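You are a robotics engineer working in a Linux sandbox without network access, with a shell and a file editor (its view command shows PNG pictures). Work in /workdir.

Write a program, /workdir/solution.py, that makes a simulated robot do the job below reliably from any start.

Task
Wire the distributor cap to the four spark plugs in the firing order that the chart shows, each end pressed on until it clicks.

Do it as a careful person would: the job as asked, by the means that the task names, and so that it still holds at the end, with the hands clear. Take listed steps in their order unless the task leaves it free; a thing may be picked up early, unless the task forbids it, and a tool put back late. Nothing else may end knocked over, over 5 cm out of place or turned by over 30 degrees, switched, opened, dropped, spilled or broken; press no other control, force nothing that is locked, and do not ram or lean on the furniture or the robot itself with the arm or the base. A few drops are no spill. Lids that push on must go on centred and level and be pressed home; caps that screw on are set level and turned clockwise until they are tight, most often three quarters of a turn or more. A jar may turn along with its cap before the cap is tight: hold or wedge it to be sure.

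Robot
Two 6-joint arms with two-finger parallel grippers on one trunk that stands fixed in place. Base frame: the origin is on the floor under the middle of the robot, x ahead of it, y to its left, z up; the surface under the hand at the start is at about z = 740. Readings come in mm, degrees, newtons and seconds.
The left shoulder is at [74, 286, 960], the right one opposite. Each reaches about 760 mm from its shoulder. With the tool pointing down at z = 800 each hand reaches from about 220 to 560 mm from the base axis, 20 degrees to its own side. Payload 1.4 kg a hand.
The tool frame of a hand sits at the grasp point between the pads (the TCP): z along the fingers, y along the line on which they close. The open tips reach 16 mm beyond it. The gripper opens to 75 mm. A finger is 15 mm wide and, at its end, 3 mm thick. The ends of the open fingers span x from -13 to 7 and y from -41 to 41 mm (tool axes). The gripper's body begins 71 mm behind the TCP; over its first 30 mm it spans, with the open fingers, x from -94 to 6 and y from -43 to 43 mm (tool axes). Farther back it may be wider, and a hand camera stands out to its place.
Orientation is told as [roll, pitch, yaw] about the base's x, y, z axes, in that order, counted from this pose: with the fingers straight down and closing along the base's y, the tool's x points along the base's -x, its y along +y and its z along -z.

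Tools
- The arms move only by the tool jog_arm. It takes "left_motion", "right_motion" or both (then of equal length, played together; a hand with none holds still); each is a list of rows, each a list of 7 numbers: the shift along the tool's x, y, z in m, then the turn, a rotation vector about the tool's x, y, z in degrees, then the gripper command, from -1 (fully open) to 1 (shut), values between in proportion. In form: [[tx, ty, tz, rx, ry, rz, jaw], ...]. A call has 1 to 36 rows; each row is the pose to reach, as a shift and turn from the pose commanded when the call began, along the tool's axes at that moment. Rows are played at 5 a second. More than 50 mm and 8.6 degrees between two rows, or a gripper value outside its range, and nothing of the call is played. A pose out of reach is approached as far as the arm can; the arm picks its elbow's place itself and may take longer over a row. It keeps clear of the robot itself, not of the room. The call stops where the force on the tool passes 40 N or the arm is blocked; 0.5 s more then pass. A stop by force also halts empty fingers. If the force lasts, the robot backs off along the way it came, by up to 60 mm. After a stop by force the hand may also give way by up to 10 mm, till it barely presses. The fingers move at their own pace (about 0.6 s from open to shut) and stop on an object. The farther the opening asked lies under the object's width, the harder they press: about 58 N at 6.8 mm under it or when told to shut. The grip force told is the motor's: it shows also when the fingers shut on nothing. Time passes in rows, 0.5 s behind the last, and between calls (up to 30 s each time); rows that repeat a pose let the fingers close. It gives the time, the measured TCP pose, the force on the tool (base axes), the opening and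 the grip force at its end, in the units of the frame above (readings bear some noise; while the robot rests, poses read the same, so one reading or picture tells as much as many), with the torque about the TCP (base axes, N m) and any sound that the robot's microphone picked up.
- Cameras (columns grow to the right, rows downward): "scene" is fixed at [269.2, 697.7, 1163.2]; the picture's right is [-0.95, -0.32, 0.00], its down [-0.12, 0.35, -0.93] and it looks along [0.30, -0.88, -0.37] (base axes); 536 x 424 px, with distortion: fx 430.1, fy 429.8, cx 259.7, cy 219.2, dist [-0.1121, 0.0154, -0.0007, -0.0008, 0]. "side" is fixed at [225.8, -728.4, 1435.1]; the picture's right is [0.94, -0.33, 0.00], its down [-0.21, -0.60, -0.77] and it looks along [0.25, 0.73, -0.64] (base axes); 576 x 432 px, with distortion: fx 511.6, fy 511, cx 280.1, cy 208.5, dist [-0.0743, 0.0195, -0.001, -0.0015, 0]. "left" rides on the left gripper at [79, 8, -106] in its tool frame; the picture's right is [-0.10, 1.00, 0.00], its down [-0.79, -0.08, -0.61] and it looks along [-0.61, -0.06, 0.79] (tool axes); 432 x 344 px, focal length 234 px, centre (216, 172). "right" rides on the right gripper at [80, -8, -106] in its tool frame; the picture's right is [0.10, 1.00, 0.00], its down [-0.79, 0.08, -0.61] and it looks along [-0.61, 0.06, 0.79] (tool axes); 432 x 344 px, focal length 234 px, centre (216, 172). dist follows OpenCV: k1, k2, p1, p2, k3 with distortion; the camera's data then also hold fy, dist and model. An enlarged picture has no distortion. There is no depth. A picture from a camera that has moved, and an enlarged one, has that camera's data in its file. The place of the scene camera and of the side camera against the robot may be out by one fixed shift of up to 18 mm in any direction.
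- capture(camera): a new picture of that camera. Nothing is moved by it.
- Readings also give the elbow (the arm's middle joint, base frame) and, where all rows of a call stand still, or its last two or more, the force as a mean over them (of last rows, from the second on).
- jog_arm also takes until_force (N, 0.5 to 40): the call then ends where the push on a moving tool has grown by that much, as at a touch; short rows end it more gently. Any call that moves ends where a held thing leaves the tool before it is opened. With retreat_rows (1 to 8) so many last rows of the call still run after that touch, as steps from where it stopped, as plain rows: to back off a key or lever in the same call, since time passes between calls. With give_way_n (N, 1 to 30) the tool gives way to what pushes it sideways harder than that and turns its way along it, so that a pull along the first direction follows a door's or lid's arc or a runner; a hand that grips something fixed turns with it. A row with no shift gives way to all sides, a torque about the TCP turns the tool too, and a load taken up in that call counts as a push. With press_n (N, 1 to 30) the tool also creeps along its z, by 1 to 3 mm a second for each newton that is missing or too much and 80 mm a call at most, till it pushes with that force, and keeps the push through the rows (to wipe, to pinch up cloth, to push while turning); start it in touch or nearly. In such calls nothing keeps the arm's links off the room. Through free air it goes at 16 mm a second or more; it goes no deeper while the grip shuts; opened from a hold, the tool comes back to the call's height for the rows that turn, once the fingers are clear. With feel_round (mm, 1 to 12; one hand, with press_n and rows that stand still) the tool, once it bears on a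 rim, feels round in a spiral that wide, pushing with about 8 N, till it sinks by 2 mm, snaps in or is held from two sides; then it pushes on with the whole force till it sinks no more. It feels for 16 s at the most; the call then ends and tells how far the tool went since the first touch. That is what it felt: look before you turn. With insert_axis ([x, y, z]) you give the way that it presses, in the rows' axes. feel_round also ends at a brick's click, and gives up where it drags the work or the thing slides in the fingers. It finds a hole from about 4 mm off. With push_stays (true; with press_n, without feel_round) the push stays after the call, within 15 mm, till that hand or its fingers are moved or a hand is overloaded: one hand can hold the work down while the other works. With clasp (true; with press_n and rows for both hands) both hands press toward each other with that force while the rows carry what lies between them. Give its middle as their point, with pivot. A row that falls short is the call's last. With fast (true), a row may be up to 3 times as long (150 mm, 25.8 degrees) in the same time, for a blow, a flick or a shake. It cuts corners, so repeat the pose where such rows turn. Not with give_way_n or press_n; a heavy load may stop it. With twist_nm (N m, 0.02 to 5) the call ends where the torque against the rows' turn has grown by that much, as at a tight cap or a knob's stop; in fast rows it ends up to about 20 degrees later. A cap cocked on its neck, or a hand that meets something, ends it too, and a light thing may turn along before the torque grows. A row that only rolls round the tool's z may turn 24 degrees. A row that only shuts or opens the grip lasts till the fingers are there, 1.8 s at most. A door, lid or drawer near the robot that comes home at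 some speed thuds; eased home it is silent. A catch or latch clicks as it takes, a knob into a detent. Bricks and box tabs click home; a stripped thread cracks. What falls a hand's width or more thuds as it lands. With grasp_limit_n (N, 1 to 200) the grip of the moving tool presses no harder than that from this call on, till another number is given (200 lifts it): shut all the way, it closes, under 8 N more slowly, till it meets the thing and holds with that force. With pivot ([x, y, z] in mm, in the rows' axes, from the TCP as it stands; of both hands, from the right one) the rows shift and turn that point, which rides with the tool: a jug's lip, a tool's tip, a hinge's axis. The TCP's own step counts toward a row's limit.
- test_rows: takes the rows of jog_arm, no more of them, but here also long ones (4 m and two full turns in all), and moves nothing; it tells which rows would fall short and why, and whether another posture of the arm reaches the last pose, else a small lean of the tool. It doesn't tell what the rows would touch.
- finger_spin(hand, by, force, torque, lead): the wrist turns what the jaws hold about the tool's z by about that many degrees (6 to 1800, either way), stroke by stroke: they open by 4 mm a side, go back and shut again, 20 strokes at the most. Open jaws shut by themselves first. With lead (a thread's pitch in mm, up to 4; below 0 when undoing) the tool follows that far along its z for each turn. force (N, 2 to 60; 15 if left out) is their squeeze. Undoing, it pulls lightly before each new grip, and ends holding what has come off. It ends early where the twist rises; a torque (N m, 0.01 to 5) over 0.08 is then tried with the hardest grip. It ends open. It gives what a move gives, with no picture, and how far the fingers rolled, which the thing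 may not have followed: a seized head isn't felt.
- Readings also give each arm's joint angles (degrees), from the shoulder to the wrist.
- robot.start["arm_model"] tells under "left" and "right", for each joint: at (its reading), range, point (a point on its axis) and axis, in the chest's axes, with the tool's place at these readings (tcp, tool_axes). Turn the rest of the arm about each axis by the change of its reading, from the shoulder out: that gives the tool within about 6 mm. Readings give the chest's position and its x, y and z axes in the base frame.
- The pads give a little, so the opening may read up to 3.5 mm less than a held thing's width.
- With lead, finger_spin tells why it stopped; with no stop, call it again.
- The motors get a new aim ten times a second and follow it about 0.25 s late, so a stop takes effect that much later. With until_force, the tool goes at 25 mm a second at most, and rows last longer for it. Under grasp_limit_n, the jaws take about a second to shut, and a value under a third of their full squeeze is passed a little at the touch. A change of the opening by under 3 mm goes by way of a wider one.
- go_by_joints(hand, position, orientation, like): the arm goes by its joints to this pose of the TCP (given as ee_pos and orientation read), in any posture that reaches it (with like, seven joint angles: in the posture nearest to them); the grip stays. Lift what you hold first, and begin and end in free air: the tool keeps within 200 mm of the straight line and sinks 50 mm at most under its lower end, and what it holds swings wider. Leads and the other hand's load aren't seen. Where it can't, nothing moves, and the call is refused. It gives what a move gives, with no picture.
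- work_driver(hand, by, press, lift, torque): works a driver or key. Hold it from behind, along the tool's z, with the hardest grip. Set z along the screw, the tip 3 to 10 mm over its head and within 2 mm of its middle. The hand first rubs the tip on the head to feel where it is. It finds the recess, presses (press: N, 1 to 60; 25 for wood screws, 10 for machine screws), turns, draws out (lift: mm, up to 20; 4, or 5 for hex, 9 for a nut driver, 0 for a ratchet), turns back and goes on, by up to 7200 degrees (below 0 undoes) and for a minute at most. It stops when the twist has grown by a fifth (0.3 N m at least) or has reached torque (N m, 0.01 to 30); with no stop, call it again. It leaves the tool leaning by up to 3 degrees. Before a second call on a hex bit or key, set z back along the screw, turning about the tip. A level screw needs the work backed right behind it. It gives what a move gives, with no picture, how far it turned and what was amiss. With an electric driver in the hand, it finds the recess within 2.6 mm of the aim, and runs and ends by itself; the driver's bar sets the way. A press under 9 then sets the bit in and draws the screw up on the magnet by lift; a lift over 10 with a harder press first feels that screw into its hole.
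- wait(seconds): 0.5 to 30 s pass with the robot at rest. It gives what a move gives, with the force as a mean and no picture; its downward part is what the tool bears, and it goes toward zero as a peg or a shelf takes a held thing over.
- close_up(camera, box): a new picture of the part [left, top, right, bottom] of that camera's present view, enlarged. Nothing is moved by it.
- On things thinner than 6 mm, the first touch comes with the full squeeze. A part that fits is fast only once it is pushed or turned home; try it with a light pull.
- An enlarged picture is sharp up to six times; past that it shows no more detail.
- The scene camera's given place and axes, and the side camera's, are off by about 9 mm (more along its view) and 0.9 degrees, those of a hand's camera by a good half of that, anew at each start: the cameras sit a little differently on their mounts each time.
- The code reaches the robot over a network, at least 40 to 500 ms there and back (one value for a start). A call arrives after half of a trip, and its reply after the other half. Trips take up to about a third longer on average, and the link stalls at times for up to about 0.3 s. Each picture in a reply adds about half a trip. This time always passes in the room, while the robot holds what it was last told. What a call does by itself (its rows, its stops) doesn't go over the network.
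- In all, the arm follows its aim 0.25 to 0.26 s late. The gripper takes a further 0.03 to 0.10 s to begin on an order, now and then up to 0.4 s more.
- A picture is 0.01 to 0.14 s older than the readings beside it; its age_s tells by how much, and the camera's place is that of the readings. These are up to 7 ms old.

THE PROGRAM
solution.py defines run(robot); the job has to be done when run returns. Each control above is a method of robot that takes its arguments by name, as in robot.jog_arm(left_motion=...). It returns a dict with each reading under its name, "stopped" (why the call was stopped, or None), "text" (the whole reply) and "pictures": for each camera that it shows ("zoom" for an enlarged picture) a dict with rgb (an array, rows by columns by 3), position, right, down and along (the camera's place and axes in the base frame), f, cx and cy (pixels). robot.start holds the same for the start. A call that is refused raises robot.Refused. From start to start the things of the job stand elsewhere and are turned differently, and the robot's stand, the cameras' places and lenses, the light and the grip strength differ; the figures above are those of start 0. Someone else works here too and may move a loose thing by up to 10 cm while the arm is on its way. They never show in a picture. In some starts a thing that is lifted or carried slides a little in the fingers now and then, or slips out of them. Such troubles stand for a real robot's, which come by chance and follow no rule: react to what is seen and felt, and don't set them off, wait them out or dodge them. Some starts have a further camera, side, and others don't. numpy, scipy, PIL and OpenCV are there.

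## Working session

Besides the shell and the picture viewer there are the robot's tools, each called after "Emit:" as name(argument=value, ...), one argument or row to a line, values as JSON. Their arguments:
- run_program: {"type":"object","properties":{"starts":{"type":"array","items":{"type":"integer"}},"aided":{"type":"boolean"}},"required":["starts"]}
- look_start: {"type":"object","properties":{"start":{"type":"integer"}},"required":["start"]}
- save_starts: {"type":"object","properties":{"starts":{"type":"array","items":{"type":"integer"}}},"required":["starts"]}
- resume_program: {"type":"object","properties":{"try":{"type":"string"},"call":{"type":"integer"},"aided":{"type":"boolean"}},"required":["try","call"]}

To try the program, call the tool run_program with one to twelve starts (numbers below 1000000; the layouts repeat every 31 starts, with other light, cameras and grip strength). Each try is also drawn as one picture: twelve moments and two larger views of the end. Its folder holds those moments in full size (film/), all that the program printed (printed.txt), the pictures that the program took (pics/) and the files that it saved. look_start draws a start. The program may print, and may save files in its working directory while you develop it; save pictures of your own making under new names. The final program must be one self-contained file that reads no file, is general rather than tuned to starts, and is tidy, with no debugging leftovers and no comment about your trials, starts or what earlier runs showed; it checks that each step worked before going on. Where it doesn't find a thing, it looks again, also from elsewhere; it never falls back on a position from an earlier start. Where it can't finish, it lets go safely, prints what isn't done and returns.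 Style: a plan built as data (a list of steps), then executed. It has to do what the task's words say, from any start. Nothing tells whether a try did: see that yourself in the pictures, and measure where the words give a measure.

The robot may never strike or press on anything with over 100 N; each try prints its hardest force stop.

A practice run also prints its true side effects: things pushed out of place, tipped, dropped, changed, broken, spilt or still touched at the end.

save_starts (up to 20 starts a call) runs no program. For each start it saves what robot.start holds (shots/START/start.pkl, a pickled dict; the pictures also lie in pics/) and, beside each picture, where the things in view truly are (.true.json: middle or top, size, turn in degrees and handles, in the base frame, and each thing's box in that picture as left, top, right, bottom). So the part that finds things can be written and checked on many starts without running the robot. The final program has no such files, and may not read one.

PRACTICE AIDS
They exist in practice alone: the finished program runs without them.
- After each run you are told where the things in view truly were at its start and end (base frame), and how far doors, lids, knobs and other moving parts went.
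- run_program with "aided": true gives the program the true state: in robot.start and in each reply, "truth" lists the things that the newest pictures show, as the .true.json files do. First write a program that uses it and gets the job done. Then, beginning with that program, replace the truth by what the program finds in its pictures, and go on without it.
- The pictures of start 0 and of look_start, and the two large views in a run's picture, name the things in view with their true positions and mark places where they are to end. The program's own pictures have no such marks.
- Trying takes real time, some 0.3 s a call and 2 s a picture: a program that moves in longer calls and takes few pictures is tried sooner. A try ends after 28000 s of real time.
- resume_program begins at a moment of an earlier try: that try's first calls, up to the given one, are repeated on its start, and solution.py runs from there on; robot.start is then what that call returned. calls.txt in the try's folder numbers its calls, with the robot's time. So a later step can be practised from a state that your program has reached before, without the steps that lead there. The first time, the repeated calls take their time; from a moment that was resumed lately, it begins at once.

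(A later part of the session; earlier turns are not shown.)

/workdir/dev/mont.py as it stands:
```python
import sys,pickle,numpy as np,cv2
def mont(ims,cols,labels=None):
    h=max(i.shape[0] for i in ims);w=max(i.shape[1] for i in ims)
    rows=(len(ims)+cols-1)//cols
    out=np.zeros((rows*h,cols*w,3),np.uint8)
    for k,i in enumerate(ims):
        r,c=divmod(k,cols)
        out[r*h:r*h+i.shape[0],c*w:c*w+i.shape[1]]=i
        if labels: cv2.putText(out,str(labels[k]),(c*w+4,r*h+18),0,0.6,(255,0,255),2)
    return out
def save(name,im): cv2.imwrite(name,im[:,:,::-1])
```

```bash
cd /workdir && sed -n 1,420p dev/src/f_job.py
```

```text
# ---------------------------------------------------------------- the job

# Which hand sets an end of a cylinder's lead, and the usual, least and greatest bearing of its fingers.
Stance = namedtuple("Stance", "hand usual least greatest")
STANCES = {1: {"black": Stance("right", 68, 40, 100), "orange": Stance("left", -25, -76, 10)},
           3: {"black": Stance("left", -68, -100, -40), "orange": Stance("right", 20, -10, 76)},
           4: {"black": Stance("left", -85, -110, -50), "orange": Stance("right", 20, -10, 80)},
           2: {"black": Stance("right", 85, 50, 110), "orange": Stance("left", -25, -45, 10)}}
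# Where a left hand looks at the board from: a place in the board's frame, pitch and yaw.
OUTLOOKS = [((-210, 130, 230), -10, -15), ((-170, 110, 190), -5, -45), ((-170, 70, 200), -45, -35)]
# Where a left hand looks for leads from, round by round: x, y from the cap, z and pitch.
SURVEYS = [[(260, 240, 980, 5), (400, 240, 980, 5)], [(250, 170, 1030, 10), (480, 260, 980, -10), (320, 320, 980, 5)]]
# The usual meeting for each holder (see Mover.meeting), and how its tilt and bearings change from attempt to attempt.
MEETINGS = {"left": (-195, 270, 280, 52, -65, 35), "right": (-195, 60, 280, 52, 65, -35)}
VARIANTS = [(0, 0, 0), (13, 0, 0), (-12, -25, 25), (0, 25, -25)]
CARRY_HEIGHT = 280
HELD_WIDTHS = (12, 19.5)
HANDY_SLANTS = {"black": (50, 86), "orange": (50, 74)}
ENTERED_DEPTH = {"black": 2.8, "orange": 5.5}
MOST_TROUBLES = 8


def lying(end):
    """An end's frame turned about its axis so that its x points down."""
    return end_pose(place(end, MIDDLE), end[:3, 2])


def apart(end, other):
    return length(place(end, MIDDLE) - place(other, MIDDLE))


def handy(hold):
    """Whether an end is held so that it can be set upright on its post."""
    slant, height = angle_between(hold.end[:3, 2], -UP), inverse(hold.end)[2, 3]
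    least, greatest = HANDY_SLANTS[hold.kind]
    return hold.end[0, 2] < 0 and least < slant < greatest and 12 < height < 36


class Job:
    """The steps of the job. Each checks its result and raises Trouble if it is amiss; each can be repeated."""

    def __init__(self, robot):
        self.rig = Rig(robot)
        self.mover = Mover(self.rig)
        self.holds, self.wired = self.mover.holds, self.mover.wired
        self.boards = {}            # the board's pose as each hand saw it last
        self.bearings = {}
        self.entered, self.seated = set(), set()
        self.failed_picks = []      # ends that could not be picked up
        self.failed_takes = 0

    def resting(self, hand):
        return tool_pose((290, 300 * SIDE[hand], 1010))

    def rest(self, hands=HANDS):
        self.mover.travel({hand: self.resting(hand) for hand in hands})

    def find_the_board(self):
        """Finds the board roughly by the fixed cameras, then exactly by each hand, which also calibrates it."""
        rig = self.rig
        fixed = [name for name in rig.robot.start["pictures"] if name not in HANDS]
        for cameras in (fixed, HANDS):
            pictures = [rig.call("capture", camera=name)["pictures"][name] for name in cameras]
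            rough, score = find_board([View(picture, balance=white_balance(picture["rgb"])) for picture in pictures])
            rig.forget(*rough)
            if score > 0.3:
                break
        else:
            raise Trouble("no camera shows the board")
        for hand in HANDS:
            rig.sight_fingers(hand, rig.look(hand))
        self.rest()
        for hand in HANDS[::-1]:
            seen = 0
            for at, pitch, yaw in OUTLOOKS:
                outlook = rig.board() @ tool_pose(np.multiply(at, (1, SIDE[hand], 1)), pitch, SIDE[hand] * yaw)
                if self.mover.leeway(hand, outlook) > 1:
                    self.mover.travel({hand: outlook})
                    seen += rig.sight_board(hand, [rig.look(hand)]) is not None
            self.rest([hand])
            if not seen:
                raise Trouble(f"the {hand} hand did not see the board")

    # ---- picking a lead up

    def survey(self, places):
        """The ends that lie about, as (kind, pose, how plainly it is seen)."""
        found, cap_y = [], self.rig.board()[1, 3]
        for x, y, z, pitch in places:
            self.mover.travel({hand: self.mover.first_in_reach(hand, [
                tool_pose((x - 20 * k, cap_y + SIDE[hand] * (y - 8 * k), z), pitch - 5 * k) for k in range(6)]) for hand in HANDS})
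            for hand in HANDS:
                view = self.rig.look(hand)
                found += [(kind, *end) for kind in KINDS for end in self.lying_ends(view, kind)]
        return found

    def loose(self, view, kind, end):
        """Whether what a view shows of an end is not one that is on its post already."""
        posts = [place(self.rig.board(), post_top(cylinder, kind) + 10 * UP) for cylinder in self.wired]
        return all(angle_between(place(end, MIDDLE) - view.pose[:3, 3], post - view.pose[:3, 3]) > 4 for post in posts)

    def lying_ends(self, view, kind):
        fits = [locate(ENDS[kind], [view], end, doubt_of(end, view, 3, 6, 6))
                for end in spot_lying(view, kind) if self.loose(view, kind, end)]
        return [(lying(end), support) for end, _, support in fits if support > 0.55]

    def grip_on_table(self, hand, end):
        """The best way for a hand to grip a lying end, as its cost and the tool's pose in the end's frame."""
        slants = np.array([62, 70, 78, 90, 105, 118])
        grips = np.array([grip(slant) @ frame(turn(UP, spin)) for spin in (0, 180) for slant in slants])
        tools = shift(np.array([0, 30, 60])[:, None, None] * UP) @ end @ grips
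        _, centres, radii = self.mover.balls(hand, self.mover.posture(hand, tools)[0], 45)
        gaps = (self.mover.distance(centres, SOLIDS[2:]) - radii).min((0, -1))
        lack = 6 * np.maximum(3 - self.mover.leeway(hand, tools).min(0), 0) + np.maximum(8 - gaps, 0)
        costs = np.r_[slants - 62, slants + 20] / 10 + lack
        return costs.min(), grips[costs.argmin()]

    def effort(self, cylinder, kind, end, support):
        """How hard it would be to lift a cylinder's lead by this end."""
        hand = STANCES[cylinder][kind].hand
        across = max(-SIDE[hand] * place(inverse(self.rig.board()) @ end, MIDDLE)[1], 0)
        tried = sum(apart(end, other) < 25 for other in self.failed_picks)
        return self.grip_on_table(hand, end)[0] + 3 * (kind == "black") + across / 20 + 4 * tried + 20 * max(0.7 - support, 0)

    def choose_end(self, cylinder):
        """The end to lift: plainly seen, easy to grip, and of a lead that would be no easier for a later cylinder."""
        later, ends = FIRING_ORDER[FIRING_ORDER.index(cylinder) + 1:], []
        for places in SURVEYS:
            ends += self.survey(places)
            efforts = [self.effort(cylinder, *seen) for seen in ends]
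            if min(efforts, default=np.inf) < 15:
                break
        if min(efforts, default=np.inf) > 45:
            raise Trouble("no loose lead was found within reach")

        def put_off(kind, end):
            lead = [seen for seen in ends if apart(seen[1], end) < (15 if seen[0] == kind else 60)]
            return min([self.effort(number, *seen) for number in later for seen in lead] + [12])

        scores = [effort - 0.6 * put_off(kind, end) for effort, (kind, end, _) in zip(efforts, ends)]
        return ends[np.argmin(scores)][:2]

    def pick_up(self, cylinder):
        if self.holds:
            return
        rig = self.rig
        kind, end = self.choose_end(cylinder)
        hand = STANCES[cylinder][kind].hand
        self.failed_picks.append(end)
        rig.openings[hand] = OPENING
        tool = end @ self.grip_on_table(hand, end)[1]
        above = self.mover.first_in_reach(hand, [shift(rise * UP) @ tool for rise in (110, 90, 70)])
        self.mover.travel({hand: above, OTHER[hand]: self.resting(OTHER[hand])})
        view = rig.look(hand)
        ends = [seen for seen, _ in self.lying_ends(view, kind) if apart(seen, end) < 40]
        if not ends:
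            raise Trouble(f"the {kind} end is no longer where it was seen")
        end = min(ends, key=partial(apart, end))
        cost, hold = self.grip_on_table(hand, end)
        if cost > 30:
            raise Trouble(f"there is no room to grip the {kind} end")
        left, right = room_beside(view, end)
        rig.openings[hand] = left + right
        hold = shift((-5.5, (left - right) / 2, 0)) @ hold
        rig.move({hand: shift(35 * UP) @ end @ hold}, within=3)
        end = self.look_closely(hand, kind, end)
        rig.move({hand: shift(10 * UP) @ end @ hold}, within=1.5)
        rig.move({hand: end @ hold}, pace=8, touching=True)
        self.shut_on(hand, kind, end, np.cross(end[:3, 2], UP) * (1 if kind == "black" else -1))
        self.failed_picks.pop()
        self.lift(hand)

    def look_closely(self, hand, kind, end):
        """Finds an end anew near its last place, or a little farther off if it has moved."""
        middle = place(end, MIDDLE)
        views = [self.rig.look(hand), self.rig.zoom(hand, middle, 2.5)]
        fits = [locate(ENDS[kind], views, end, doubt_of(end, views[0], 4, 8, 3))]
        if fits[0].support < 0.55:
            spots = spot_lying(views[0], kind) if middle[2] < TABLE + 40 else spot_hanging(views[0], kind, middle)
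            fits += [locate(ENDS[kind], views, at, doubt_of(at, views[0], 4, 15, 8)) for at in spots if apart(at, end) < 45]
        found = max(fits, key=lambda one: one.support)
        if found.support < 0.4:
            raise Trouble(f"the {kind} end is not seen well from close by")
        return lying(found.end)

    def shut_on(self, hand, kind, end, beside):
        to_tool = inverse(self.rig.tool(hand))
        self.rig.set_jaws({hand: 0})
        self.holds[hand] = Hold(kind, centred(to_tool @ end), rotate(to_tool, beside))
        self.check_holds()

    def lost(self):
        return [hand for hand in self.holds if not HELD_WIDTHS[0] < self.rig.width(hand) < HELD_WIDTHS[1]]

    def check_holds(self):
        for hand in self.lost():
            raise Trouble(f"the {hand} hand does not hold the {self.holds[hand].kind} end")

    def lift(self, hand):
        """Lifts a lying end and tips it up, so that the lead leaves the table without being dragged."""
        rig, held = self.rig, self.holds[hand].end
        end = rig.tool(hand) @ held
        ahead = unit(end[:3, 2] * [1, 1, 0])
        rig.move({hand: self.mover.first_in_reach(hand, [shift(70 * UP + far * ahead) @ rig.tool(hand) for far in (15, 0)])}, pace=20)
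        ends = [frame(turn(np.cross(ahead, UP), tip) @ end[:3, :3], end[:3, 3] + 230 * UP + far * ahead)
                for tip in (45, 30, 15, 0) for far in (70, 35, 0)]
        rig.move({hand: self.mover.first_in_reach(hand, ends @ inverse(held), 5)}, pace=25)
        self.check_holds()

    # ---- getting an end into each hand

    def share(self, cylinder):
        """The free hand takes the hanging end; a hand whose grip is unfit for the board takes its end anew."""
        for _ in range(4):
            awkward = [hand for hand, hold in self.holds.items() if not handy(hold)]
            if self.seated or len(self.holds) == 2 and not awkward:
                return
            if len(self.holds) == 2:
                self.open_and_leave(awkward[:1])
            self.failed_takes += 1
            self.take_hanging_end(*self.holds, VARIANTS[(self.failed_takes - 1) % len(VARIANTS)])
            self.failed_takes -= 1
        raise Trouble("the lead was not gripped well")

    def present(self, holder, variant):
        """Holds the lead out to the free hand; returns the hanging end and the bearing and slant to take it at."""
        rig, taker, hold = self.rig, OTHER[holder], self.holds[holder]._replace(miss=np.zeros((2, 3)))
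        usual = np.r_[MEETINGS[holder], AIR_SLANTS[OTHER[hold.kind]][0]]
        usual[3:6] += np.multiply(variant, (1, SIDE[holder], SIDE[holder]))
        self.holds[holder], rig.openings[taker] = hold, 55
        meeting, holding, taking = self.mover.meeting(holder, usual)
        for _ in range(3):
            self.mover.travel({holder: holding, taker: taking @ back(110)}, pace=30)
            rig.call("wait", seconds=1.2)
            self.check_holds()
            end, tool = self.find_hanging_end(holder), rig.tool(holder)
            miss = np.array([place(end, MIDDLE), end[:3, 2]]) - hanging_end(tool, hold)
            self.holds[holder] = hold._replace(miss=miss @ level(tool @ hold.end)[:3, :3])
            before = meeting
            meeting, holding, taking = self.mover.meeting(holder, usual, before)
            if length(meeting[:5] - before[:5]) < 15:
                break
        return end, meeting[5:]

    def take_hanging_end(self, holder, variant):
        rig, taker, kind = self.rig, OTHER[holder], OTHER[self.holds[holder].kind]
        end, approach = self.present(holder, variant)
        for distance in (80, 40, 0, 0, 0):
            rig.move({taker: grip_in_air(place(end, MIDDLE), end[:3, 2], *approach) @ back(distance)}, pace=18)
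            end = self.look_closely(taker, kind, end)
            if (np.abs(place(inverse(rig.tool(taker)) @ end, MIDDLE)) < (5, 14, 4)).all():
                break
        else:
            raise Trouble(f"the hanging {kind} end did not come between the fingers")
        across = np.cross(end[:3, 2], (rig.tool(holder) - end)[:3, 3])
        self.shut_on(taker, kind, end, unit(np.cross(across, end[:3, 2])))

    def find_hanging_end(self, holder):
        """The pose of the hanging end, from both hands' cameras or, failing that, from one."""
        kind = OTHER[self.holds[holder].kind]
        expected, axis = hanging_end(self.rig.tool(holder), self.holds[holder])
        sightings = []
        for hand in HANDS:
            view = self.rig.look(hand)
            fits = [locate(ENDS[kind], [view], end, doubt_of(end, view, 4, 30, 10))
                    for end in spot_hanging(view, kind, expected) if self.loose(view, kind, end)]
            sightings.append([(view.pose[:3, 3], end, support) for end, _, support in fits
                              if support > 0.4 and length(place(end, MIDDLE) - expected) < 130])
        pairs = [(one[2] + other[2], *triangulate(*one[:2], *other[:2])) for one in sightings[0] for other in sightings[1]]
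        pairs = [(support - miss / 30, end) for support, end, miss in pairs if miss < 25]
        if pairs:
            return max(pairs, key=lambda pair: pair[0])[1]
        eye, end, support = max(sum(sightings, []), key=lambda sighting: sighting[2], default=(None, None, 0))
        if support < 0.55:
            raise Trouble(f"the hanging {kind} end was not seen")
        normal = unit(np.cross(place(end, MIDDLE) - eye, end[:3, 2]))
        return end_pose(place(end, MIDDLE), unit(axis - normal * dot(normal, axis) + end[:3, 2]))

    def open_and_leave(self, hands):
        rig = self.rig
        for hand in hands:
            self.holds.pop(hand, None)
        rig.set_jaws(dict.fromkeys(hands, 34))
        if any(rig.width(hand) < 24 for hand in hands):
            rig.set_jaws(dict.fromkeys(hands, 40))
        rig.move({hand: self.mover.first_in_reach(hand, [rig.tool(hand) @ back(far) for far in (50, 44, 38, 32)])
                  for hand in hands}, pace=18, touching=True)

    # ---- setting its ends

    def over_post(self, cylinder, kind, gap, aside=(0, 0)):
        """The tool's pose that holds an end upright, `gap` mm over its post and `aside` from it in the end's axes."""
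        hand = STANCES[cylinder][kind].hand
        post = self.boards.get(hand, self.rig.board()) @ frame(turn(UP, self.bearings[kind]), post_top(cylinder, kind))
        return post @ shift((*aside, gap)) @ inverse(self.holds[hand].end)

    def tip(self, cylinder, kind):
        """Where a held end's tip is, from the top of its post and in the axes of `over_post`."""
        hand = STANCES[cylinder][kind].hand
        held = self.holds[hand].end
        return (inverse(self.over_post(cylinder, kind, 0) @ held) @ self.rig.tool(hand) @ held)[:3, 3]

    def choose_bearing(self, cylinder, kind):
        """Turns a hand's stance so that the arm has room to move and to press."""
        hand, usual, least, greatest = STANCES[cylinder][kind]
        self.bearings[kind] = bearings = np.arange(least, greatest + 1, 2)
        tools = np.array([self.over_post(cylinder, kind, gap) for gap in (-SEATED_DEPTH[kind], 30, 150)])
        sideways = length(self.mover.force_for(hand, tools[0], 22)[:, :2])
        scores = np.minimum(self.mover.leeway(hand, tools).min(0), 10) - 1.5 * sideways - np.abs(bearings - usual) / 8
        self.bearings[kind] = bearings[scores.argmax()]

    def carry(self, cylinder):
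        if self.seated:
            return
        self.boards.clear()
        for kind in KINDS:
            self.choose_bearing(cylinder, kind)
        hands = {kind: stance.hand for kind, stance in STANCES[cylinder].items()}
        self.mover.travel({hands[kind]: self.over_post(cylinder, kind, CARRY_HEIGHT - POST_TOP[kind]) for kind in KINDS}, pace=28)
        self.rig.move({hands[kind]: self.over_post(cylinder, kind, 25) for kind in KINDS}, pace=25)
        self.check_holds()

    def line_up(self, cylinder, kind):
        """Measures the board and the held end in the same pictures."""
        if kind in self.seated:
            return
        rig, hand = self.rig, STANCES[cylinder][kind].hand
        hold = self.holds[hand]
        views = [rig.look(hand), rig.zoom(hand, place(rig.tool(hand) @ hold.end, (0, 0, 12)), 2.2)]
        board = rig.sight_board(hand, views, self.wired)
        if board is None:
            raise Trouble("the board was not recognised from close by")
        self.boards[hand] = board
        end, _, support = locate(HELD_ENDS[kind], views[1:], rig.tool(hand) @ hold.end, scatter_of(4, 0.8, 3, 1, 4, 0.01))
        if support < 0.3:
            raise Trouble(f"the {kind} end is not seen in the {hand} hand")
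        self.holds[hand] = hold._replace(end=inverse(rig.tool(hand)) @ end)
        if not self.entered and not handy(self.holds[hand]):
            raise Trouble(f"the {kind} end sits badly in the {hand} hand")

    def enter(self, cylinder, kind):
        """Lowers an end until it has sunk onto its post; where it rests on the rim, tries a little aside."""
        if kind in self.seated:
            return
        rig, hand = self.rig, STANCES[cylinder][kind].hand
        gaps, pushes = np.array([(3, 0), (2, 0), (1, 0), (0, 0.5), (-2, 1), (-4, 2), (-5, 3), (-6, 4), (-6, 4), (-6, 4)]).T
        for aside in ((0, 0), (0, 0), (2.5, 0), (-2.5, 0), (5, 0), (-5, 0)):
            rig.move({hand: self.over_post(cylinder, kind, 6, aside)}, pace=8)
            self.line_up(cylinder, kind)
            path = np.array([self.over_post(cylinder, kind, gap, aside) for gap in gaps])
            rig.play({hand: path}, -pushes[:, None] * UP, touching=True)
            self.check_holds()
            if ENTERED_DEPTH[kind] < -self.tip(cylinder, kind)[2] < SEATED_DEPTH[kind] + 4:
                self.entered.add(kind)
                return
        raise Trouble(f"the {kind} end did not find its post")

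    def press(self, cylinder, kind):
        """Presses an end until it clicks; one that was not heard must hold against a light pull."""
        if kind in self.seated:
            return
        rig, hand = self.rig, STANCES[cylinder][kind].hand
        home = self.over_post(cylinder, kind, -SEATED_DEPTH[kind], self.tip(cylinder, kind)[:2])
        for push in (19, 24, 29):
            forces = np.array([0.5, 1, 1, 1])[:, None] * self.mover.force_for(hand, home, push)
            heard = rig.play({hand: np.array([home] * 4)}, forces, touching=True)
            heard += rig.play({hand: np.array([home] * 2)}, touching=True)
            if "snap" in heard:
                break
        else:
            rig.play({hand: np.array([home] * 4)}, 4 * UP, touching=True)
            if self.tip(cylinder, kind)[2] > 4 - SEATED_DEPTH[kind]:
                raise Trouble(f"the {kind} end did not click")
            rig.play({hand: np.array([home] * 2)}, touching=True)
        self.seated.add(kind)

    def let_go(self, cylinder):
        if cylinder not in self.wired:
            self.open_and_leave(HANDS)
            self.wired.append(cylinder)
        self.rise(HANDS, CARRY_HEIGHT)
        self.entered.clear()
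        self.seated.clear()
        self.failed_takes = 0

    def rise(self, hands, height):
        """Takes hands straight up to a height over the table, or as far as they reach."""
        rig, shares = self.rig, np.array([1, 0.8, 0.6, 0.4, 0.2])[:, None]
        rig.move({hand: self.mover.first_in_reach(hand, shift(shares * max(TABLE + height - rig.tool(hand)[2, 3], 0) * UP) @ rig.tool(hand), 0)
                  for hand in hands}, pace=25)

    # ---- when something goes wrong

    def recover(self):
        """Opens hands that have lost their end, and brings what is not fast on a post up into free air."""
        rig, lost = self.rig, self.lost()
        for hand in lost:
            del self.holds[hand]
        if lost:
            rig.set_jaws(dict.fromkeys(lost, 45))
        if len(self.holds) == 1 and len(self.seated) < 2:
            free = OTHER[next(iter(self.holds))]
            rig.move({free: self.mover.first_in_reach(free, [rig.tool(free) @ back(far) for far in (70, 50, 30, 0)])}, pace=20)
        self.entered &= self.seated
        if not self.seated:
            self.rise(HANDS, 230)

    def give_up(self):
        """Lays a held lead down beside the board, unless it is on a post, and takes the hands away."""
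        rig = self.rig
        self.recover()
        if self.holds and not self.seated:
            hand, hold = next(iter(self.holds.items()))
            if OTHER[hand] in self.holds:
                self.open_and_leave([OTHER[hand]])
            ends = end_pose(place(rig.board(), (-130, 230 * SIDE[hand], 15)), turn(UP, [0, 30, -30, 60, -60]) @ X_AXIS)
            down = self.mover.first_in_reach(hand, ends @ inverse(hold.end))
            self.mover.travel({hand: shift(230 * UP) @ down, OTHER[hand]: self.resting(OTHER[hand])})
            rig.move({hand: down}, pace=20, touching=True)
        if self.holds:
```

```bash
cd /workdir && sed -n 420,470p dev/src/f_job.py; echo ------; cat dev/harness.py; echo -----; cat dev/ed.py dev/st.py dev/arch.py dev/fake.py; cat solution.py
```

```text
        if self.holds:
            self.open_and_leave(list(self.holds))
        self.rise(HANDS, CARRY_HEIGHT)
        self.rest()


Step = namedtuple("Step", "action cylinder kind", defaults=[None, None])


def make_plan():
    """The job as a list of steps."""
    plan = [Step("find_the_board")]
    for cylinder in FIRING_ORDER:
        plan += [Step(action, cylinder) for action in ("pick_up", "share", "carry")]
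        plan += [Step(action, cylinder, kind) for action in ("line_up", "enter", "press") for kind in KINDS]
        plan += [Step("let_go", cylinder)]
    return plan + [Step("rest")]


def execute(job, plan):
    """Does the steps in turn. After trouble it goes back to the first step for that cylinder."""
    at, upset, troubles = 0, False, Counter()
    while at < len(plan):
        step = plan[at]
        try:
            if upset:
                job.recover()
            getattr(job, step.action)(*(argument for argument in step[1:] if argument))
            at, upset = at + 1, False
        except Trouble as trouble:
            print(" ".join(str(part) for part in step if part) + f": {trouble}")
            upset, troubles[step.cylinder] = True, troubles[step.cylinder] + 1
            if troubles[step.cylinder] > MOST_TROUBLES:
                raise
            while at and step.cylinder and step.action != "let_go" and plan[at - 1].cylinder == step.cylinder:
                at -= 1


def run(robot):
    job = Job(robot)
    try:
        execute(job, make_plan())
    except Trouble:
        with suppress(Trouble):
            job.give_up()
    missing = [str(cylinder) for cylinder in FIRING_ORDER if cylinder not in job.wired]
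    print("Not wired: cylinder " + ", ".join(missing) if missing else "All four leads are on.")
------
import sys;sys.path.insert(0,'/workdir/dev')
from dbg import *
import traceback,os,shutil
SRC=open('/workdir/dev/sol.py').read()
G={'rob':None,'rig':None,'quiet':False,'n':0}
def n(): return len(G['rob'].log)-1
def live(): return len(G['rob'].log)>=len(G['rob'].old)-G.get('back',0)
def say(*a): note(f'[{n()}]',*a)
def pic(tag,im):
    if live(): G['n']+=1;cv2.imwrite(f'd{n():03d}_{G["n"]:03d}_{tag}.jpg',im[:,:,::-1],[1,88])
def wrap(obj,name):
    def deco(f):
        old=getattr(obj,name)
        setattr(obj,name,lambda *a,**k:f(old,*a,**k))
    return deco
last={};CASES=[]
@wrap(Rig,'view')
def _(old,rig,hand,picture):
    v=old(rig,hand,picture);v.call=n();v.hand=hand;return v
@wrap(sol,'fit')
def _(old,*a,**k):
    r=old(*a,**k);last['fit']=r;return r
@wrap(sol,'minimise')
def _(old,cost,mean,*a,**k):
    t=time.process_time();r=old(cost,mean,*a,**k);say('  minimise',r.round(),'cost',round(float(cost(np.array(mean,float)[None])[0]),2),'->',round(float(cost(r[None])[0]),2),f'{time.process_time()-t:.1f}s');return r
def truth(kind=None):
    for _,_,r in G['rob'].log[::-1]:
        if 'truth' in r: return r['truth']
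    return []
@wrap(sol,'locate')
def _(old,shape,views,guess,scatter,*a,**k):
    res=old(shape,views,guess,scatter,*a,**k);E,su=res.end,res.support
    who=sys._getframe(2).f_code.co_name
    if who=='<listcomp>':who=sys._getframe(3).f_code.co_name
    if who!='lying_ends':
        rig=G['rig'];kind=next(k for k in KINDS if shape in(ENDS[k],HELD_ENDS[k]))
        CASES.append(dict(who=who,kind=kind,views=[(v.call,v.hand,v.pose.copy(),rig.balances[v.hand]) for v in views],guess=guess,found=E,support=su,tool=rig.tool(views[0].hand),board=rig.board()))
        say('  locate',who,round(su,2),'step',last['fit'][0],'at',place(E,MIDDLE),'axis',E[:3,2].round(2).tolist())
        if live():pic(who,draw(views[-1],shape,E,1))
    return res
@wrap(Rig,'sight')
def _(old,rig,hand,views,shape,*a,**k):
    r=old(rig,hand,views,shape,*a,**k);say('  sight',hand,type(shape).__name__,r is not None,round(last['fit'][2],2),last['fit'][0])
    if live() and isinstance(shape,Shape):pic('board',draw(views[-1],shape,r if r is not None else rig.board(),1))
    return r
@wrap(Rig,'call')
def _(old,rig,name,**k):
    G['rig']=rig;r=old(rig,name,**k)
    m=re.search(r'out of reach.*?\(row (\d+): (.*?); short by ([\d.]+) mm',r.get('text',''))
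    if m:say('  !! short',m.groups(),{a:len(b) for a,b in k.items()})
    if r.get('stopped') or r.get('heard'):say('  !!',r.get('stopped'),'| heard',r.get('heard'),'| w',r.get('left_width'),r.get('right_width'))
    return r
def true_off(cyl,kind):
    rig=G['rig'];p=place(rig.board(),post_top(cyl,kind))
    T=[t for t in truth() if t['name'].startswith(kind)]
    if not T:return None
    t=min(T,key=lambda t:length(np.array(t['centre'])-p-10*UP));return t['centre'],t['tilt']
@wrap(Job,'line_up')
def _(old,job,cyl,kind,*a,**k):
    if kind in job.seated: return
    try: return old(job,cyl,kind,*a,**k)
    finally:
        h=STANCES[cyl][kind][0];H=job.holds[h].end
        say('  held',place(H,MIDDLE),'slant',round(angle_between(H[:3,2],-UP)),'tip',job.tip(cyl,kind),'true',true_off(cyl,kind),'bearing',job.bearings[kind])
@wrap(sol,'find_board')
def _(old,views):
    r=old(views);say('  rough',r[0],round(r[1],2));return r
@wrap(Mover,'force_for')
def _(old,m,hand,tool,push):
    r=old(m,hand,tool,push)
    if r.ndim==1:say('  force',r)
    return r
@wrap(Job,'tip')
def _(old,job,cyl,kind):
    r=old(job,cyl,kind)
    if sys._getframe(2).f_code.co_name!='_':say('  tip',r)
    return r
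@wrap(Job,'choose_end')
def _(old,job,cyl):
    r=old(job,cyl);h=STANCES[cyl][r[0]].hand;say('  chose',h,r[0],place(inverse(job.rig.board())@r[1],MIDDLE),'heading',round(heading(r[1][:3,2])),'cost',round(job.grip_on_table(h,r[1])[0],1));return r
@wrap(Job,'lying_ends')
def _(old,job,view,kind):
    r=old(job,view,kind);say('  ends',kind,[(place(inverse(job.rig.board())@e,MIDDLE).round().tolist(),round(float(s),2)) for e,s in r]);return r
@wrap(sol,'room_beside')
def _(old,view,end):
    r=old(view,end);say('  room',np.array(r));return r
@wrap(sol,'triangulate')
def _(old,*a):
    r=old(*a);say('  tri',place(r[0],MIDDLE),r[0][:3,2].round(2).tolist(),'tilt',round(angle_between(r[0][:3,2],UP)),'miss',round(r[1],1));return r
@wrap(Job,'find_hanging_end')
def _(old,job,holder):
    m,a=hanging_end(job.rig.tool(holder),job.holds[holder]);say('  expect',m,a.round(2).tolist(),'true',[(t['name'][0],t['centre'],t['tilt']) for t in truth() if 'end' in t['name'] and t['centre'][2]>900])
    r=old(job,holder);say('  found',place(r,MIDDLE),r[:3,2].round(2).tolist());return r
@wrap(Job,'press')
def _(old,job,cyl,kind):
    was=kind in job.seated;r=old(job,cyl,kind)
    if G.get('seat') and not was and G['rob']._r is not None and live():
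        rig=job.rig;h=STANCES[cyl][kind][0];keep=(rig.state.copy(),rig.doubt.copy(),dict(job.boards),dict(job.holds));rob=rig.robot;rig.robot=G['rob']
        job.seated.discard(kind)
        try: say('  SEATED',kind,job.tip(cyl,kind));job.line_up(cyl,kind)
        except Trouble as e: say(e)
        job.seated.add(kind);rig.state,rig.doubt=keep[:2];job.boards.update(keep[2]);job.holds.update(keep[3])
    return r
@wrap(Job,'shut_on')
def _(old,job,hand,kind,end,*a):
    say('  shut',hand,kind,'middle in tool',place(inverse(job.rig.tool(hand))@end,MIDDLE))
    try: return old(job,hand,kind,end,*a)
    finally: say('  width',job.rig.width(hand),'slant',round(angle_between(job.holds[hand].end[:3,2],-UP)))
def step_wrap(name):
    @wrap(Job,name)
    def _(old,job,*a):
        if sys._getframe(2).f_code.co_name not in('execute','run'): return old(job,*a)
        say('==',name,a,'t',job.rig.reading['time'])
        try: r=old(job,*a)
        except Trouble as e:
            say('TROUBLE',name,a,e)
            raise
        if name=='find_the_board':say('  board',job.rig.state[:4])
        if name in G.get('snap',()) and live() and G['rob']._r is not None:
            P=G['rob']._r.start['pictures'];c='side' if 'side' in P else 'scene'
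            pic('after_'+name,G['rob']._r.capture(camera=c)['pictures'][c]['rgb'])
        return r
for s in {p[0] for p in make_plan()}|{'recover','give_up'}:step_wrap(s)
def main(robot,run=None,upto=0,snap=(),seat=False):
    G['seat']=seat
    rob=G['rob']=Tap(robot,run,upto);G['snap']=snap
    open('sol_used.txt','w').write(SRC)
    try: sol.run(rob)
    except StopIteration: pass
    except Exception: note(traceback.format_exc());print(traceback.format_exc()[-900:])
    finally:
        say('END t',G['rig'].reading['time']);rob.dump();pickle.dump(CASES,open('cases.pkl','wb'))
-----
A,B,C,D,P,F=['/workdir/dev/src/'+n+'.py' for n in('a_head','b_vision','c_models','d_robot','e_plan','f_job')]
H='/workdir/dev/harness.py'
def sub(f,a,b):
    s=open(f).read();assert s.count(a)>=1,(f,a);open(f,'w').write(s.replace(a,b))
def cut(f,a,b,new):
    s=open(f).read();i=s.index(a);j=s.index(b,i+1) if b else len(s);open(f,'w').write(s[:i]+new+s[j:])
import sys,re,glob
# st.py RUNGLOB step-regex line-regex [only-trouble]
for f in sorted(glob.glob(f'/workdir/runs/{sys.argv[1]}/notes.txt')):
    blocks=re.split(r'\n(?=\[\d+\] ==)',open(f).read());out=[]
    for b in blocks:
        L=b.split('\n')
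        if not re.search(sys.argv[2],L[0]) or len(L)<2:continue
        if len(sys.argv)>4 and ('TROUBLE' in b)!=(sys.argv[4]=='1'):continue
        out+=[re.sub(r' +',' ',l).replace('[ ','[').replace('. ',' ').replace('.]',']').replace('.0,',',').replace('.0]',']')[:170] for l in L if l==L[0] or re.search(sys.argv[3],l)]
    if out:print('#####',f.split('/')[-2]);print('\n'.join(out))
import sys,glob,re;sys.path.insert(0,'/workdir/dev')
from dbg import *
np.set_printoptions(precision=0)
for d in sorted(glob.glob('/workdir/runs/'+sys.argv[1])):
    run=d.split('/')[-1];L=pickle.load(open(d+'/log.pkl','rb'));T=open(d+'/notes.txt').read()
    b=np.array(list(map(float,re.search(r'  board \[(.*?)\]',T)[1].split())));B=inverse(frame(turn(UP,b[3]),b[:3]))
    for pat in sys.argv[2:]:
        m=re.search(r'\[(\d+)\] == '+pat,T)
        if not m:continue
        k=int(m[1]);seen={}
        ks=range(k+1,k+3) if 'line_up' in pat else range(k-25,k+1)
        for j in ks:
            for t in L[j][2].get('truth',[]):
                if t['name']=='ignition lead' and t['top_z']>860:
                    C=place(B,np.array(t['corners']))
                    for c,at in PLUGS.items():
                        if length(C[:,:2]-at).min()<25 and length(C[:,:2]-TOWERS[c]).min()<25:seen[c]=(place(B,t['centre']),t['top_z']-740,C)
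        for c in sorted(seen):
            print(run,pat[:8],c,seen[c][0],seen[c][1],' '.join(map(str,seen[c][2].round().astype(int).tolist())))
# dry run on a fake robot that moves exactly and shows the start pictures
import sys;sys.path.insert(0,'/workdir/dev')
from dbg import *
d=pickle.load(open('/workdir/shots/0/start.pkl','rb'))
V=False
class R:
    Refused=KeyError;start=d
    def __init__(s):s.r=dict(d)
    def wait(s,**k):return s.r
    def jog_arm(s,**k):
        r=dict(s.r)
        for h in HANDS:
            if h+'_motion' in k:
                rows=np.array(k[h+'_motion']);assert len(rows)<=36
                P=[np.eye(4)]+[nudge(x[:6]*([1000]*3+[1]*3)) for x in rows]
                st=np.array([step_of(inverse(a)@b) for a,b in zip(P,P[1:])]);assert length(st[:,:3]).max()<50 and length(st[:,3:]).max()<8.6,st
                ro,pi,ya=r[h+'_orientation'];T=tool_pose(r[h+'_ee_pos'],pi,ya,ro)@P[-1]
                r[h+'_ee_pos']=T[:3,3].tolist();r[h+'_orientation']=Rotation.from_matrix(T[:3,:3]@np.diag([-1.,1,-1])).as_euler('xyz',degrees=True).tolist()
                r[h+'_width']=max(16,(1-rows[-1,6])*37.5)
        if V:print('   rows',len(rows),[(np.round(r[h+'_ee_pos']).tolist(),np.round(r[h+'_orientation']).tolist()) for h in HANDS])
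        r['stopped']=None;r['text']='';r['heard']='snap';s.r=r;return r
om=sol.minimise
def mm(cost,mean,*a,**k):
    t=time.time();r=om(cost,mean,*a,**k)
    if len(r)==7 or V:print('  min',r.round(),round(cost(r[None])[0],2),round(time.time()-t,1))
    return r
sol.minimise=mm
Job.look_closely=lambda s,h,k,e:e
Job.find_hanging_end=lambda s,h:end_pose(*hanging_end(s.rig.tool(h),s.holds[h]))
if __name__=='__main__':
 for wired,cyl,h,kind in (([],1,'left','orange'),([],1,'right','black'),([1],3,'right','orange'),([1,3],4,'left','black'),([1,3,4],2,'right','black'),([1,3,4],2,'left','orange')):
  for bx,by in ((554,-61),(435,-180)):
    print(wired,h,kind,bx,by)
    job=Job(R());rig=job.rig;rig.forget(bx,by,0);job.rest();job.wired+=wired
    end=end_pose(np.array([max(bx-250,250),by+SIDE[h]*220,749.]),turn(UP,10)@X_AXIS);c,g=job.grip_on_table(h,end);print('  grip',c)
    job.mover.travel({h:shift(110*UP)@end@g});rig.move({h:end@g});job.shut_on(h,kind,end,np.cross(end[:3,2],UP)*(1 if kind=="black" else -1));job.lift(h)
    job.share(cyl);job.carry(cyl);print('  ',job.bearings,job.mover.margins({x:rig.angles(x) for x in HANDS}))
    if by==-61:
        for k in KINDS:job.press(cyl,k)
        job.let_go(cyl)
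    else: job.give_up()
import sys; sys.path.insert(0,'/workdir/dev')
import harness
def run(robot): harness.main(robot,snap=('let_go',),seat=True)
```

```bash
cd /workdir && cat dev/dbg.py dev/dm.py dev/raw.py dev/tr.py; ls runs | tail -15; ls runs/020_start0
```

```text
import sys,pickle,time,copy;sys.path.insert(0,'/workdir/dev')
from sol import *
import sol
from mont import mont,save
np.set_printoptions(suppress=True,precision=1,linewidth=200)
def pack(r):
    r=dict(r)
    if r.get('pictures'): r['pictures']={k:{**p,'rgb':cv2.imencode('.png',p['rgb'])[1]} for k,p in r['pictures'].items()}
    return r
def unpack(r):
    r=dict(r)
    if r.get('pictures'): r['pictures']={k:{**p,'rgb':p['rgb'] if p['rgb'].ndim==3 else cv2.imdecode(p['rgb'],1)} for k,p in r['pictures'].items()}
    return r
def load(run): return [(n,k,unpack(r)) for n,k,r in pickle.load(open(f'/workdir/runs/{run}/log.pkl','rb'))]
_f=None
def note(*a):
    global _f
    if _f is None:_f=open('notes.txt','w')
    print(*a,file=_f,flush=True)
def image(view,sc=2): return cv2.resize(np.clip(view.rgb,0,255).astype(np.uint8),None,fx=sc,fy=sc,interpolation=cv2.INTER_CUBIC)
def overlay(im,view,shape,pose,sc=2,reach=3):
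    p,n,k=shape.outline(view,pose)
    if len(p):
        w=place(pose,p);o,wt=match_edges(view,w,n,k,reach)
        for u,a,b in zip(view.project(w),o,wt):
            cv2.circle(im,tuple(int(round(x*4)) for x in (u+.5)*sc-.5),4,(0,255,0) if b>.5 and abs(a)<1.2 else (255,0,255),-1,shift=2)
    return im
def draw(view,shape,pose,sc=2): return overlay(image(view,sc),view,shape,pose,sc)
def truth_end(t):
    a=np.radians(t['yaw']+90);return end_pose(np.array(t['centre'],float),np.array([np.cos(a),np.sin(a),0]))
class Tap:
    """records every call; answers the first n calls from an earlier log"""
    def __init__(s,robot,run=None,n=0):
        s.old=load(run)[:n+1] if run else [('start',{},robot.start)]
        s._r=robot;s.start=s.old[0][2];s.Refused=getattr(robot,'Refused',KeyError);s.log=[s.old[0]]
    def __getattr__(s,name):
        def g(**kw):
            k=len(s.log)
            if k<len(s.old):
                assert s.old[k][0]==name,(k,name,s.old[k][0])
                r=s.old[k][2]
            else:
                if s._r is None: raise StopIteration
                r=getattr(s._r,name)(**kw)
            s.log.append((name,kw,r));return r
        return g
    def dump(s): pickle.dump([(n,k,pack(r)) for n,k,r in s.log],open('log.pkl','wb'))
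def cases(run):
    L=load(run)
    for c in pickle.load(open(f'/workdir/runs/{run}/cases.pkl','rb')):
        c['calls']=[v[0] for v in c['views']];c['hand']=c['views'][0][1];c['truth']=L[c['calls'][0]][2].get('truth',[]);c['run']=run
        c['views']=[View(list(L[k][2]['pictures'].values())[0],p,b) for k,h,p,b in c['views']]
        yield c
import sys,glob,os,re;sys.path.insert(0,'/workdir/dev')
from mont import *
# dm.py RUN cols scale regex [a-b]
run=sorted(glob.glob(f'/workdir/runs/{sys.argv[1]}'))[-1];cols=int(sys.argv[2]);sc=float(sys.argv[3])
fs=[f for f in sorted(glob.glob(run+'/d*.jpg')) if re.search(sys.argv[4],os.path.basename(f))]
if len(sys.argv)>5:
    sel=set()
    for a in sys.argv[5:]:
        x,_,y=a.partition('-');sel|=set(range(int(x),int(y or x)+1))
    fs=[f for f in fs if int(os.path.basename(f)[1:4]) in sel]
ims=[cv2.imread(f)[:,:,::-1] for f in fs]
ims=[cv2.resize(i,(int(432*sc),int(i.shape[0]*432*sc/i.shape[1])),interpolation=cv2.INTER_AREA if 432*sc<=i.shape[1] else cv2.INTER_CUBIC) for i in ims]
save('/workdir/view/a.png',mont(ims,cols,[os.path.basename(f)[1:4]+os.path.basename(f)[8:-4][:9] for f in fs]))
import sys;sys.path.insert(0,'/workdir/dev')
from dbg import *
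import glob
# raw.py cols scale RUN:k,k ...
ims=[];lab=[]
for a in sys.argv[3:]:
    run,ks=a.split(':');run=sorted(glob.glob('/workdir/runs/'+run))[-1].split('/')[-1];L=pickle.load(open(f'/workdir/runs/{run}/log.pkl','rb'))
    for k in ks.split(','):
        x,_,y=k.partition('-')
        for j in range(int(x),int(y or x)+1):
            if L[j][0]=='jog_arm':continue
            for nm,p in unpack(L[j][2]).get('pictures',{}).items():
                sc=float(sys.argv[2]);im=p['rgb'];ims.append(cv2.resize(im,(int(432*sc),int(344*sc)),interpolation=cv2.INTER_CUBIC if sc>1 else cv2.INTER_AREA));lab.append(f'{run.split("start")[1]}:{j} {nm}')
save('/workdir/view/a.png',mont(ims,int(sys.argv[1]),lab))
import sys;sys.path.insert(0,'/workdir/dev')
from dbg import *
import glob
for a in sys.argv[1:]:
    run,ks=a.split(':');run=sorted(glob.glob('/workdir/runs/'+run))[-1].split('/')[-1];L=pickle.load(open(f'/workdir/runs/{run}/log.pkl','rb'));print('##',run)
    x,y=map(int,ks.split('-'));t=0
    for j in range(x,min(y+1,len(L))):
        n,kw,r=L[j];t=r.get('time',t)
        print(j,n[:3],''.join(k[0]+str(len(v)) for k,v in kw.items() if 'motion' in k) or kw.get('camera','')[:1],t,[(e['name'][0],*map(int,e['centre']),e['tilt']) for e in r.get('truth',[]) if 'end' in e['name'] and e['centre'][2]>900],r.get('stopped') or '',r.get('heard',''))
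018_start0
018_start7
019_start11
020_start0
020_start1
020_start11
020_start12
020_start15
020_start2
020_start24
020_start3
020_start5
020_start7
020_start8
020_start9
calls.txt
cases.pkl
d007_001_board.jpg
d009_002_board.jpg
d011_003_board.jpg
d014_004_board.jpg
d016_005_board.jpg
d018_006_board.jpg
d030_007_look_closely.jpg
d038_008_find_hanging_end.jpg
d038_009_find_hanging_end.jpg
d038_010_find_hanging_end.jpg
d039_011_find_hanging_end.jpg
d042_012_look_closely.jpg
d045_013_look_closely.jpg
d048_014_look_closely.jpg
d053_015_board.jpg
d053_016_line_up.jpg
d055_017_board.jpg
d055_018_line_up.jpg
d058_019_board.jpg
d058_020_line_up.jpg
d062_021_board.jpg
d062_022_line_up.jpg
d067_023_board.jpg
d067_024_line_up.jpg
d071_025_board.jpg
d071_026_line_up.jpg
d074_027_after_let_go.jpg
d085_028_look_closely.jpg
d093_029_find_hanging_end.jpg
d094_030_find_hanging_end.jpg
d094_031_find_hanging_end.jpg
d094_032_find_hanging_end.jpg
d097_033_look_closely.jpg
d100_034_look_closely.jpg
d103_035_look_closely.jpg
d108_036_board.jpg
d108_037_line_up.jpg
d110_038_board.jpg
d110_039_line_up.jpg
d113_040_board.jpg
d113_041_line_up.jpg
d117_042_board.jpg
d117_043_line_up.jpg
d122_044_board.jpg
d126_045_board.jpg
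d126_046_line_up.jpg
d129_047_after_let_go.jpg
d140_048_look_closely.jpg
d150_049_find_hanging_end.jpg
d151_050_find_hanging_end.jpg
d154_051_look_closely.jpg
d157_052_look_closely.jpg
d160_053_look_closely.jpg
d165_054_board.jpg
d165_055_line_up.jpg
d167_056_board.jpg
d167_057_line_up.jpg
d170_058_board.jpg
d170_059_line_up.jpg
d174_060_board.jpg
d174_061_line_up.jpg
d179_062_board.jpg
d179_063_line_up.jpg
d183_064_board.jpg
d183_065_line_up.jpg
d186_066_after_let_go.jpg
d206_067_look_closely.jpg
d215_068_find_hanging_end.jpg
d216_069_find_hanging_end.jpg
d219_070_look_closely.jpg
d222_071_look_closely.jpg
d225_072_look_closely.jpg
d230_073_board.jpg
d230_074_line_up.jpg
d232_075_board.jpg
d232_076_line_up.jpg
d235_077_board.jpg
d235_078_line_up.jpg
d239_079_board.jpg
d244_080_board.jpg
d244_081_line_up.jpg
d246_082_board.jpg
d246_083_line_up.jpg
d249_084_board.jpg
d249_085_line_up.jpg
d253_086_board.jpg
d253_087_line_up.jpg
d258_088_board.jpg
d258_089_line_up.jpg
d267_090_board.jpg
d267_091_line_up.jpg
d269_092_board.jpg
d269_093_line_up.jpg
d271_094_board.jpg
d271_095_line_up.jpg
d273_096_board.jpg
d273_097_line_up.jpg
d275_098_board.jpg
d275_099_line_up.jpg
d277_100_board.jpg
d277_101_line_up.jpg
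d279_102_board.jpg
d279_103_line_up.jpg
film
film.png
log.pkl
notes.txt
pics
printed.txt
sol_used.txt
solution.py
```

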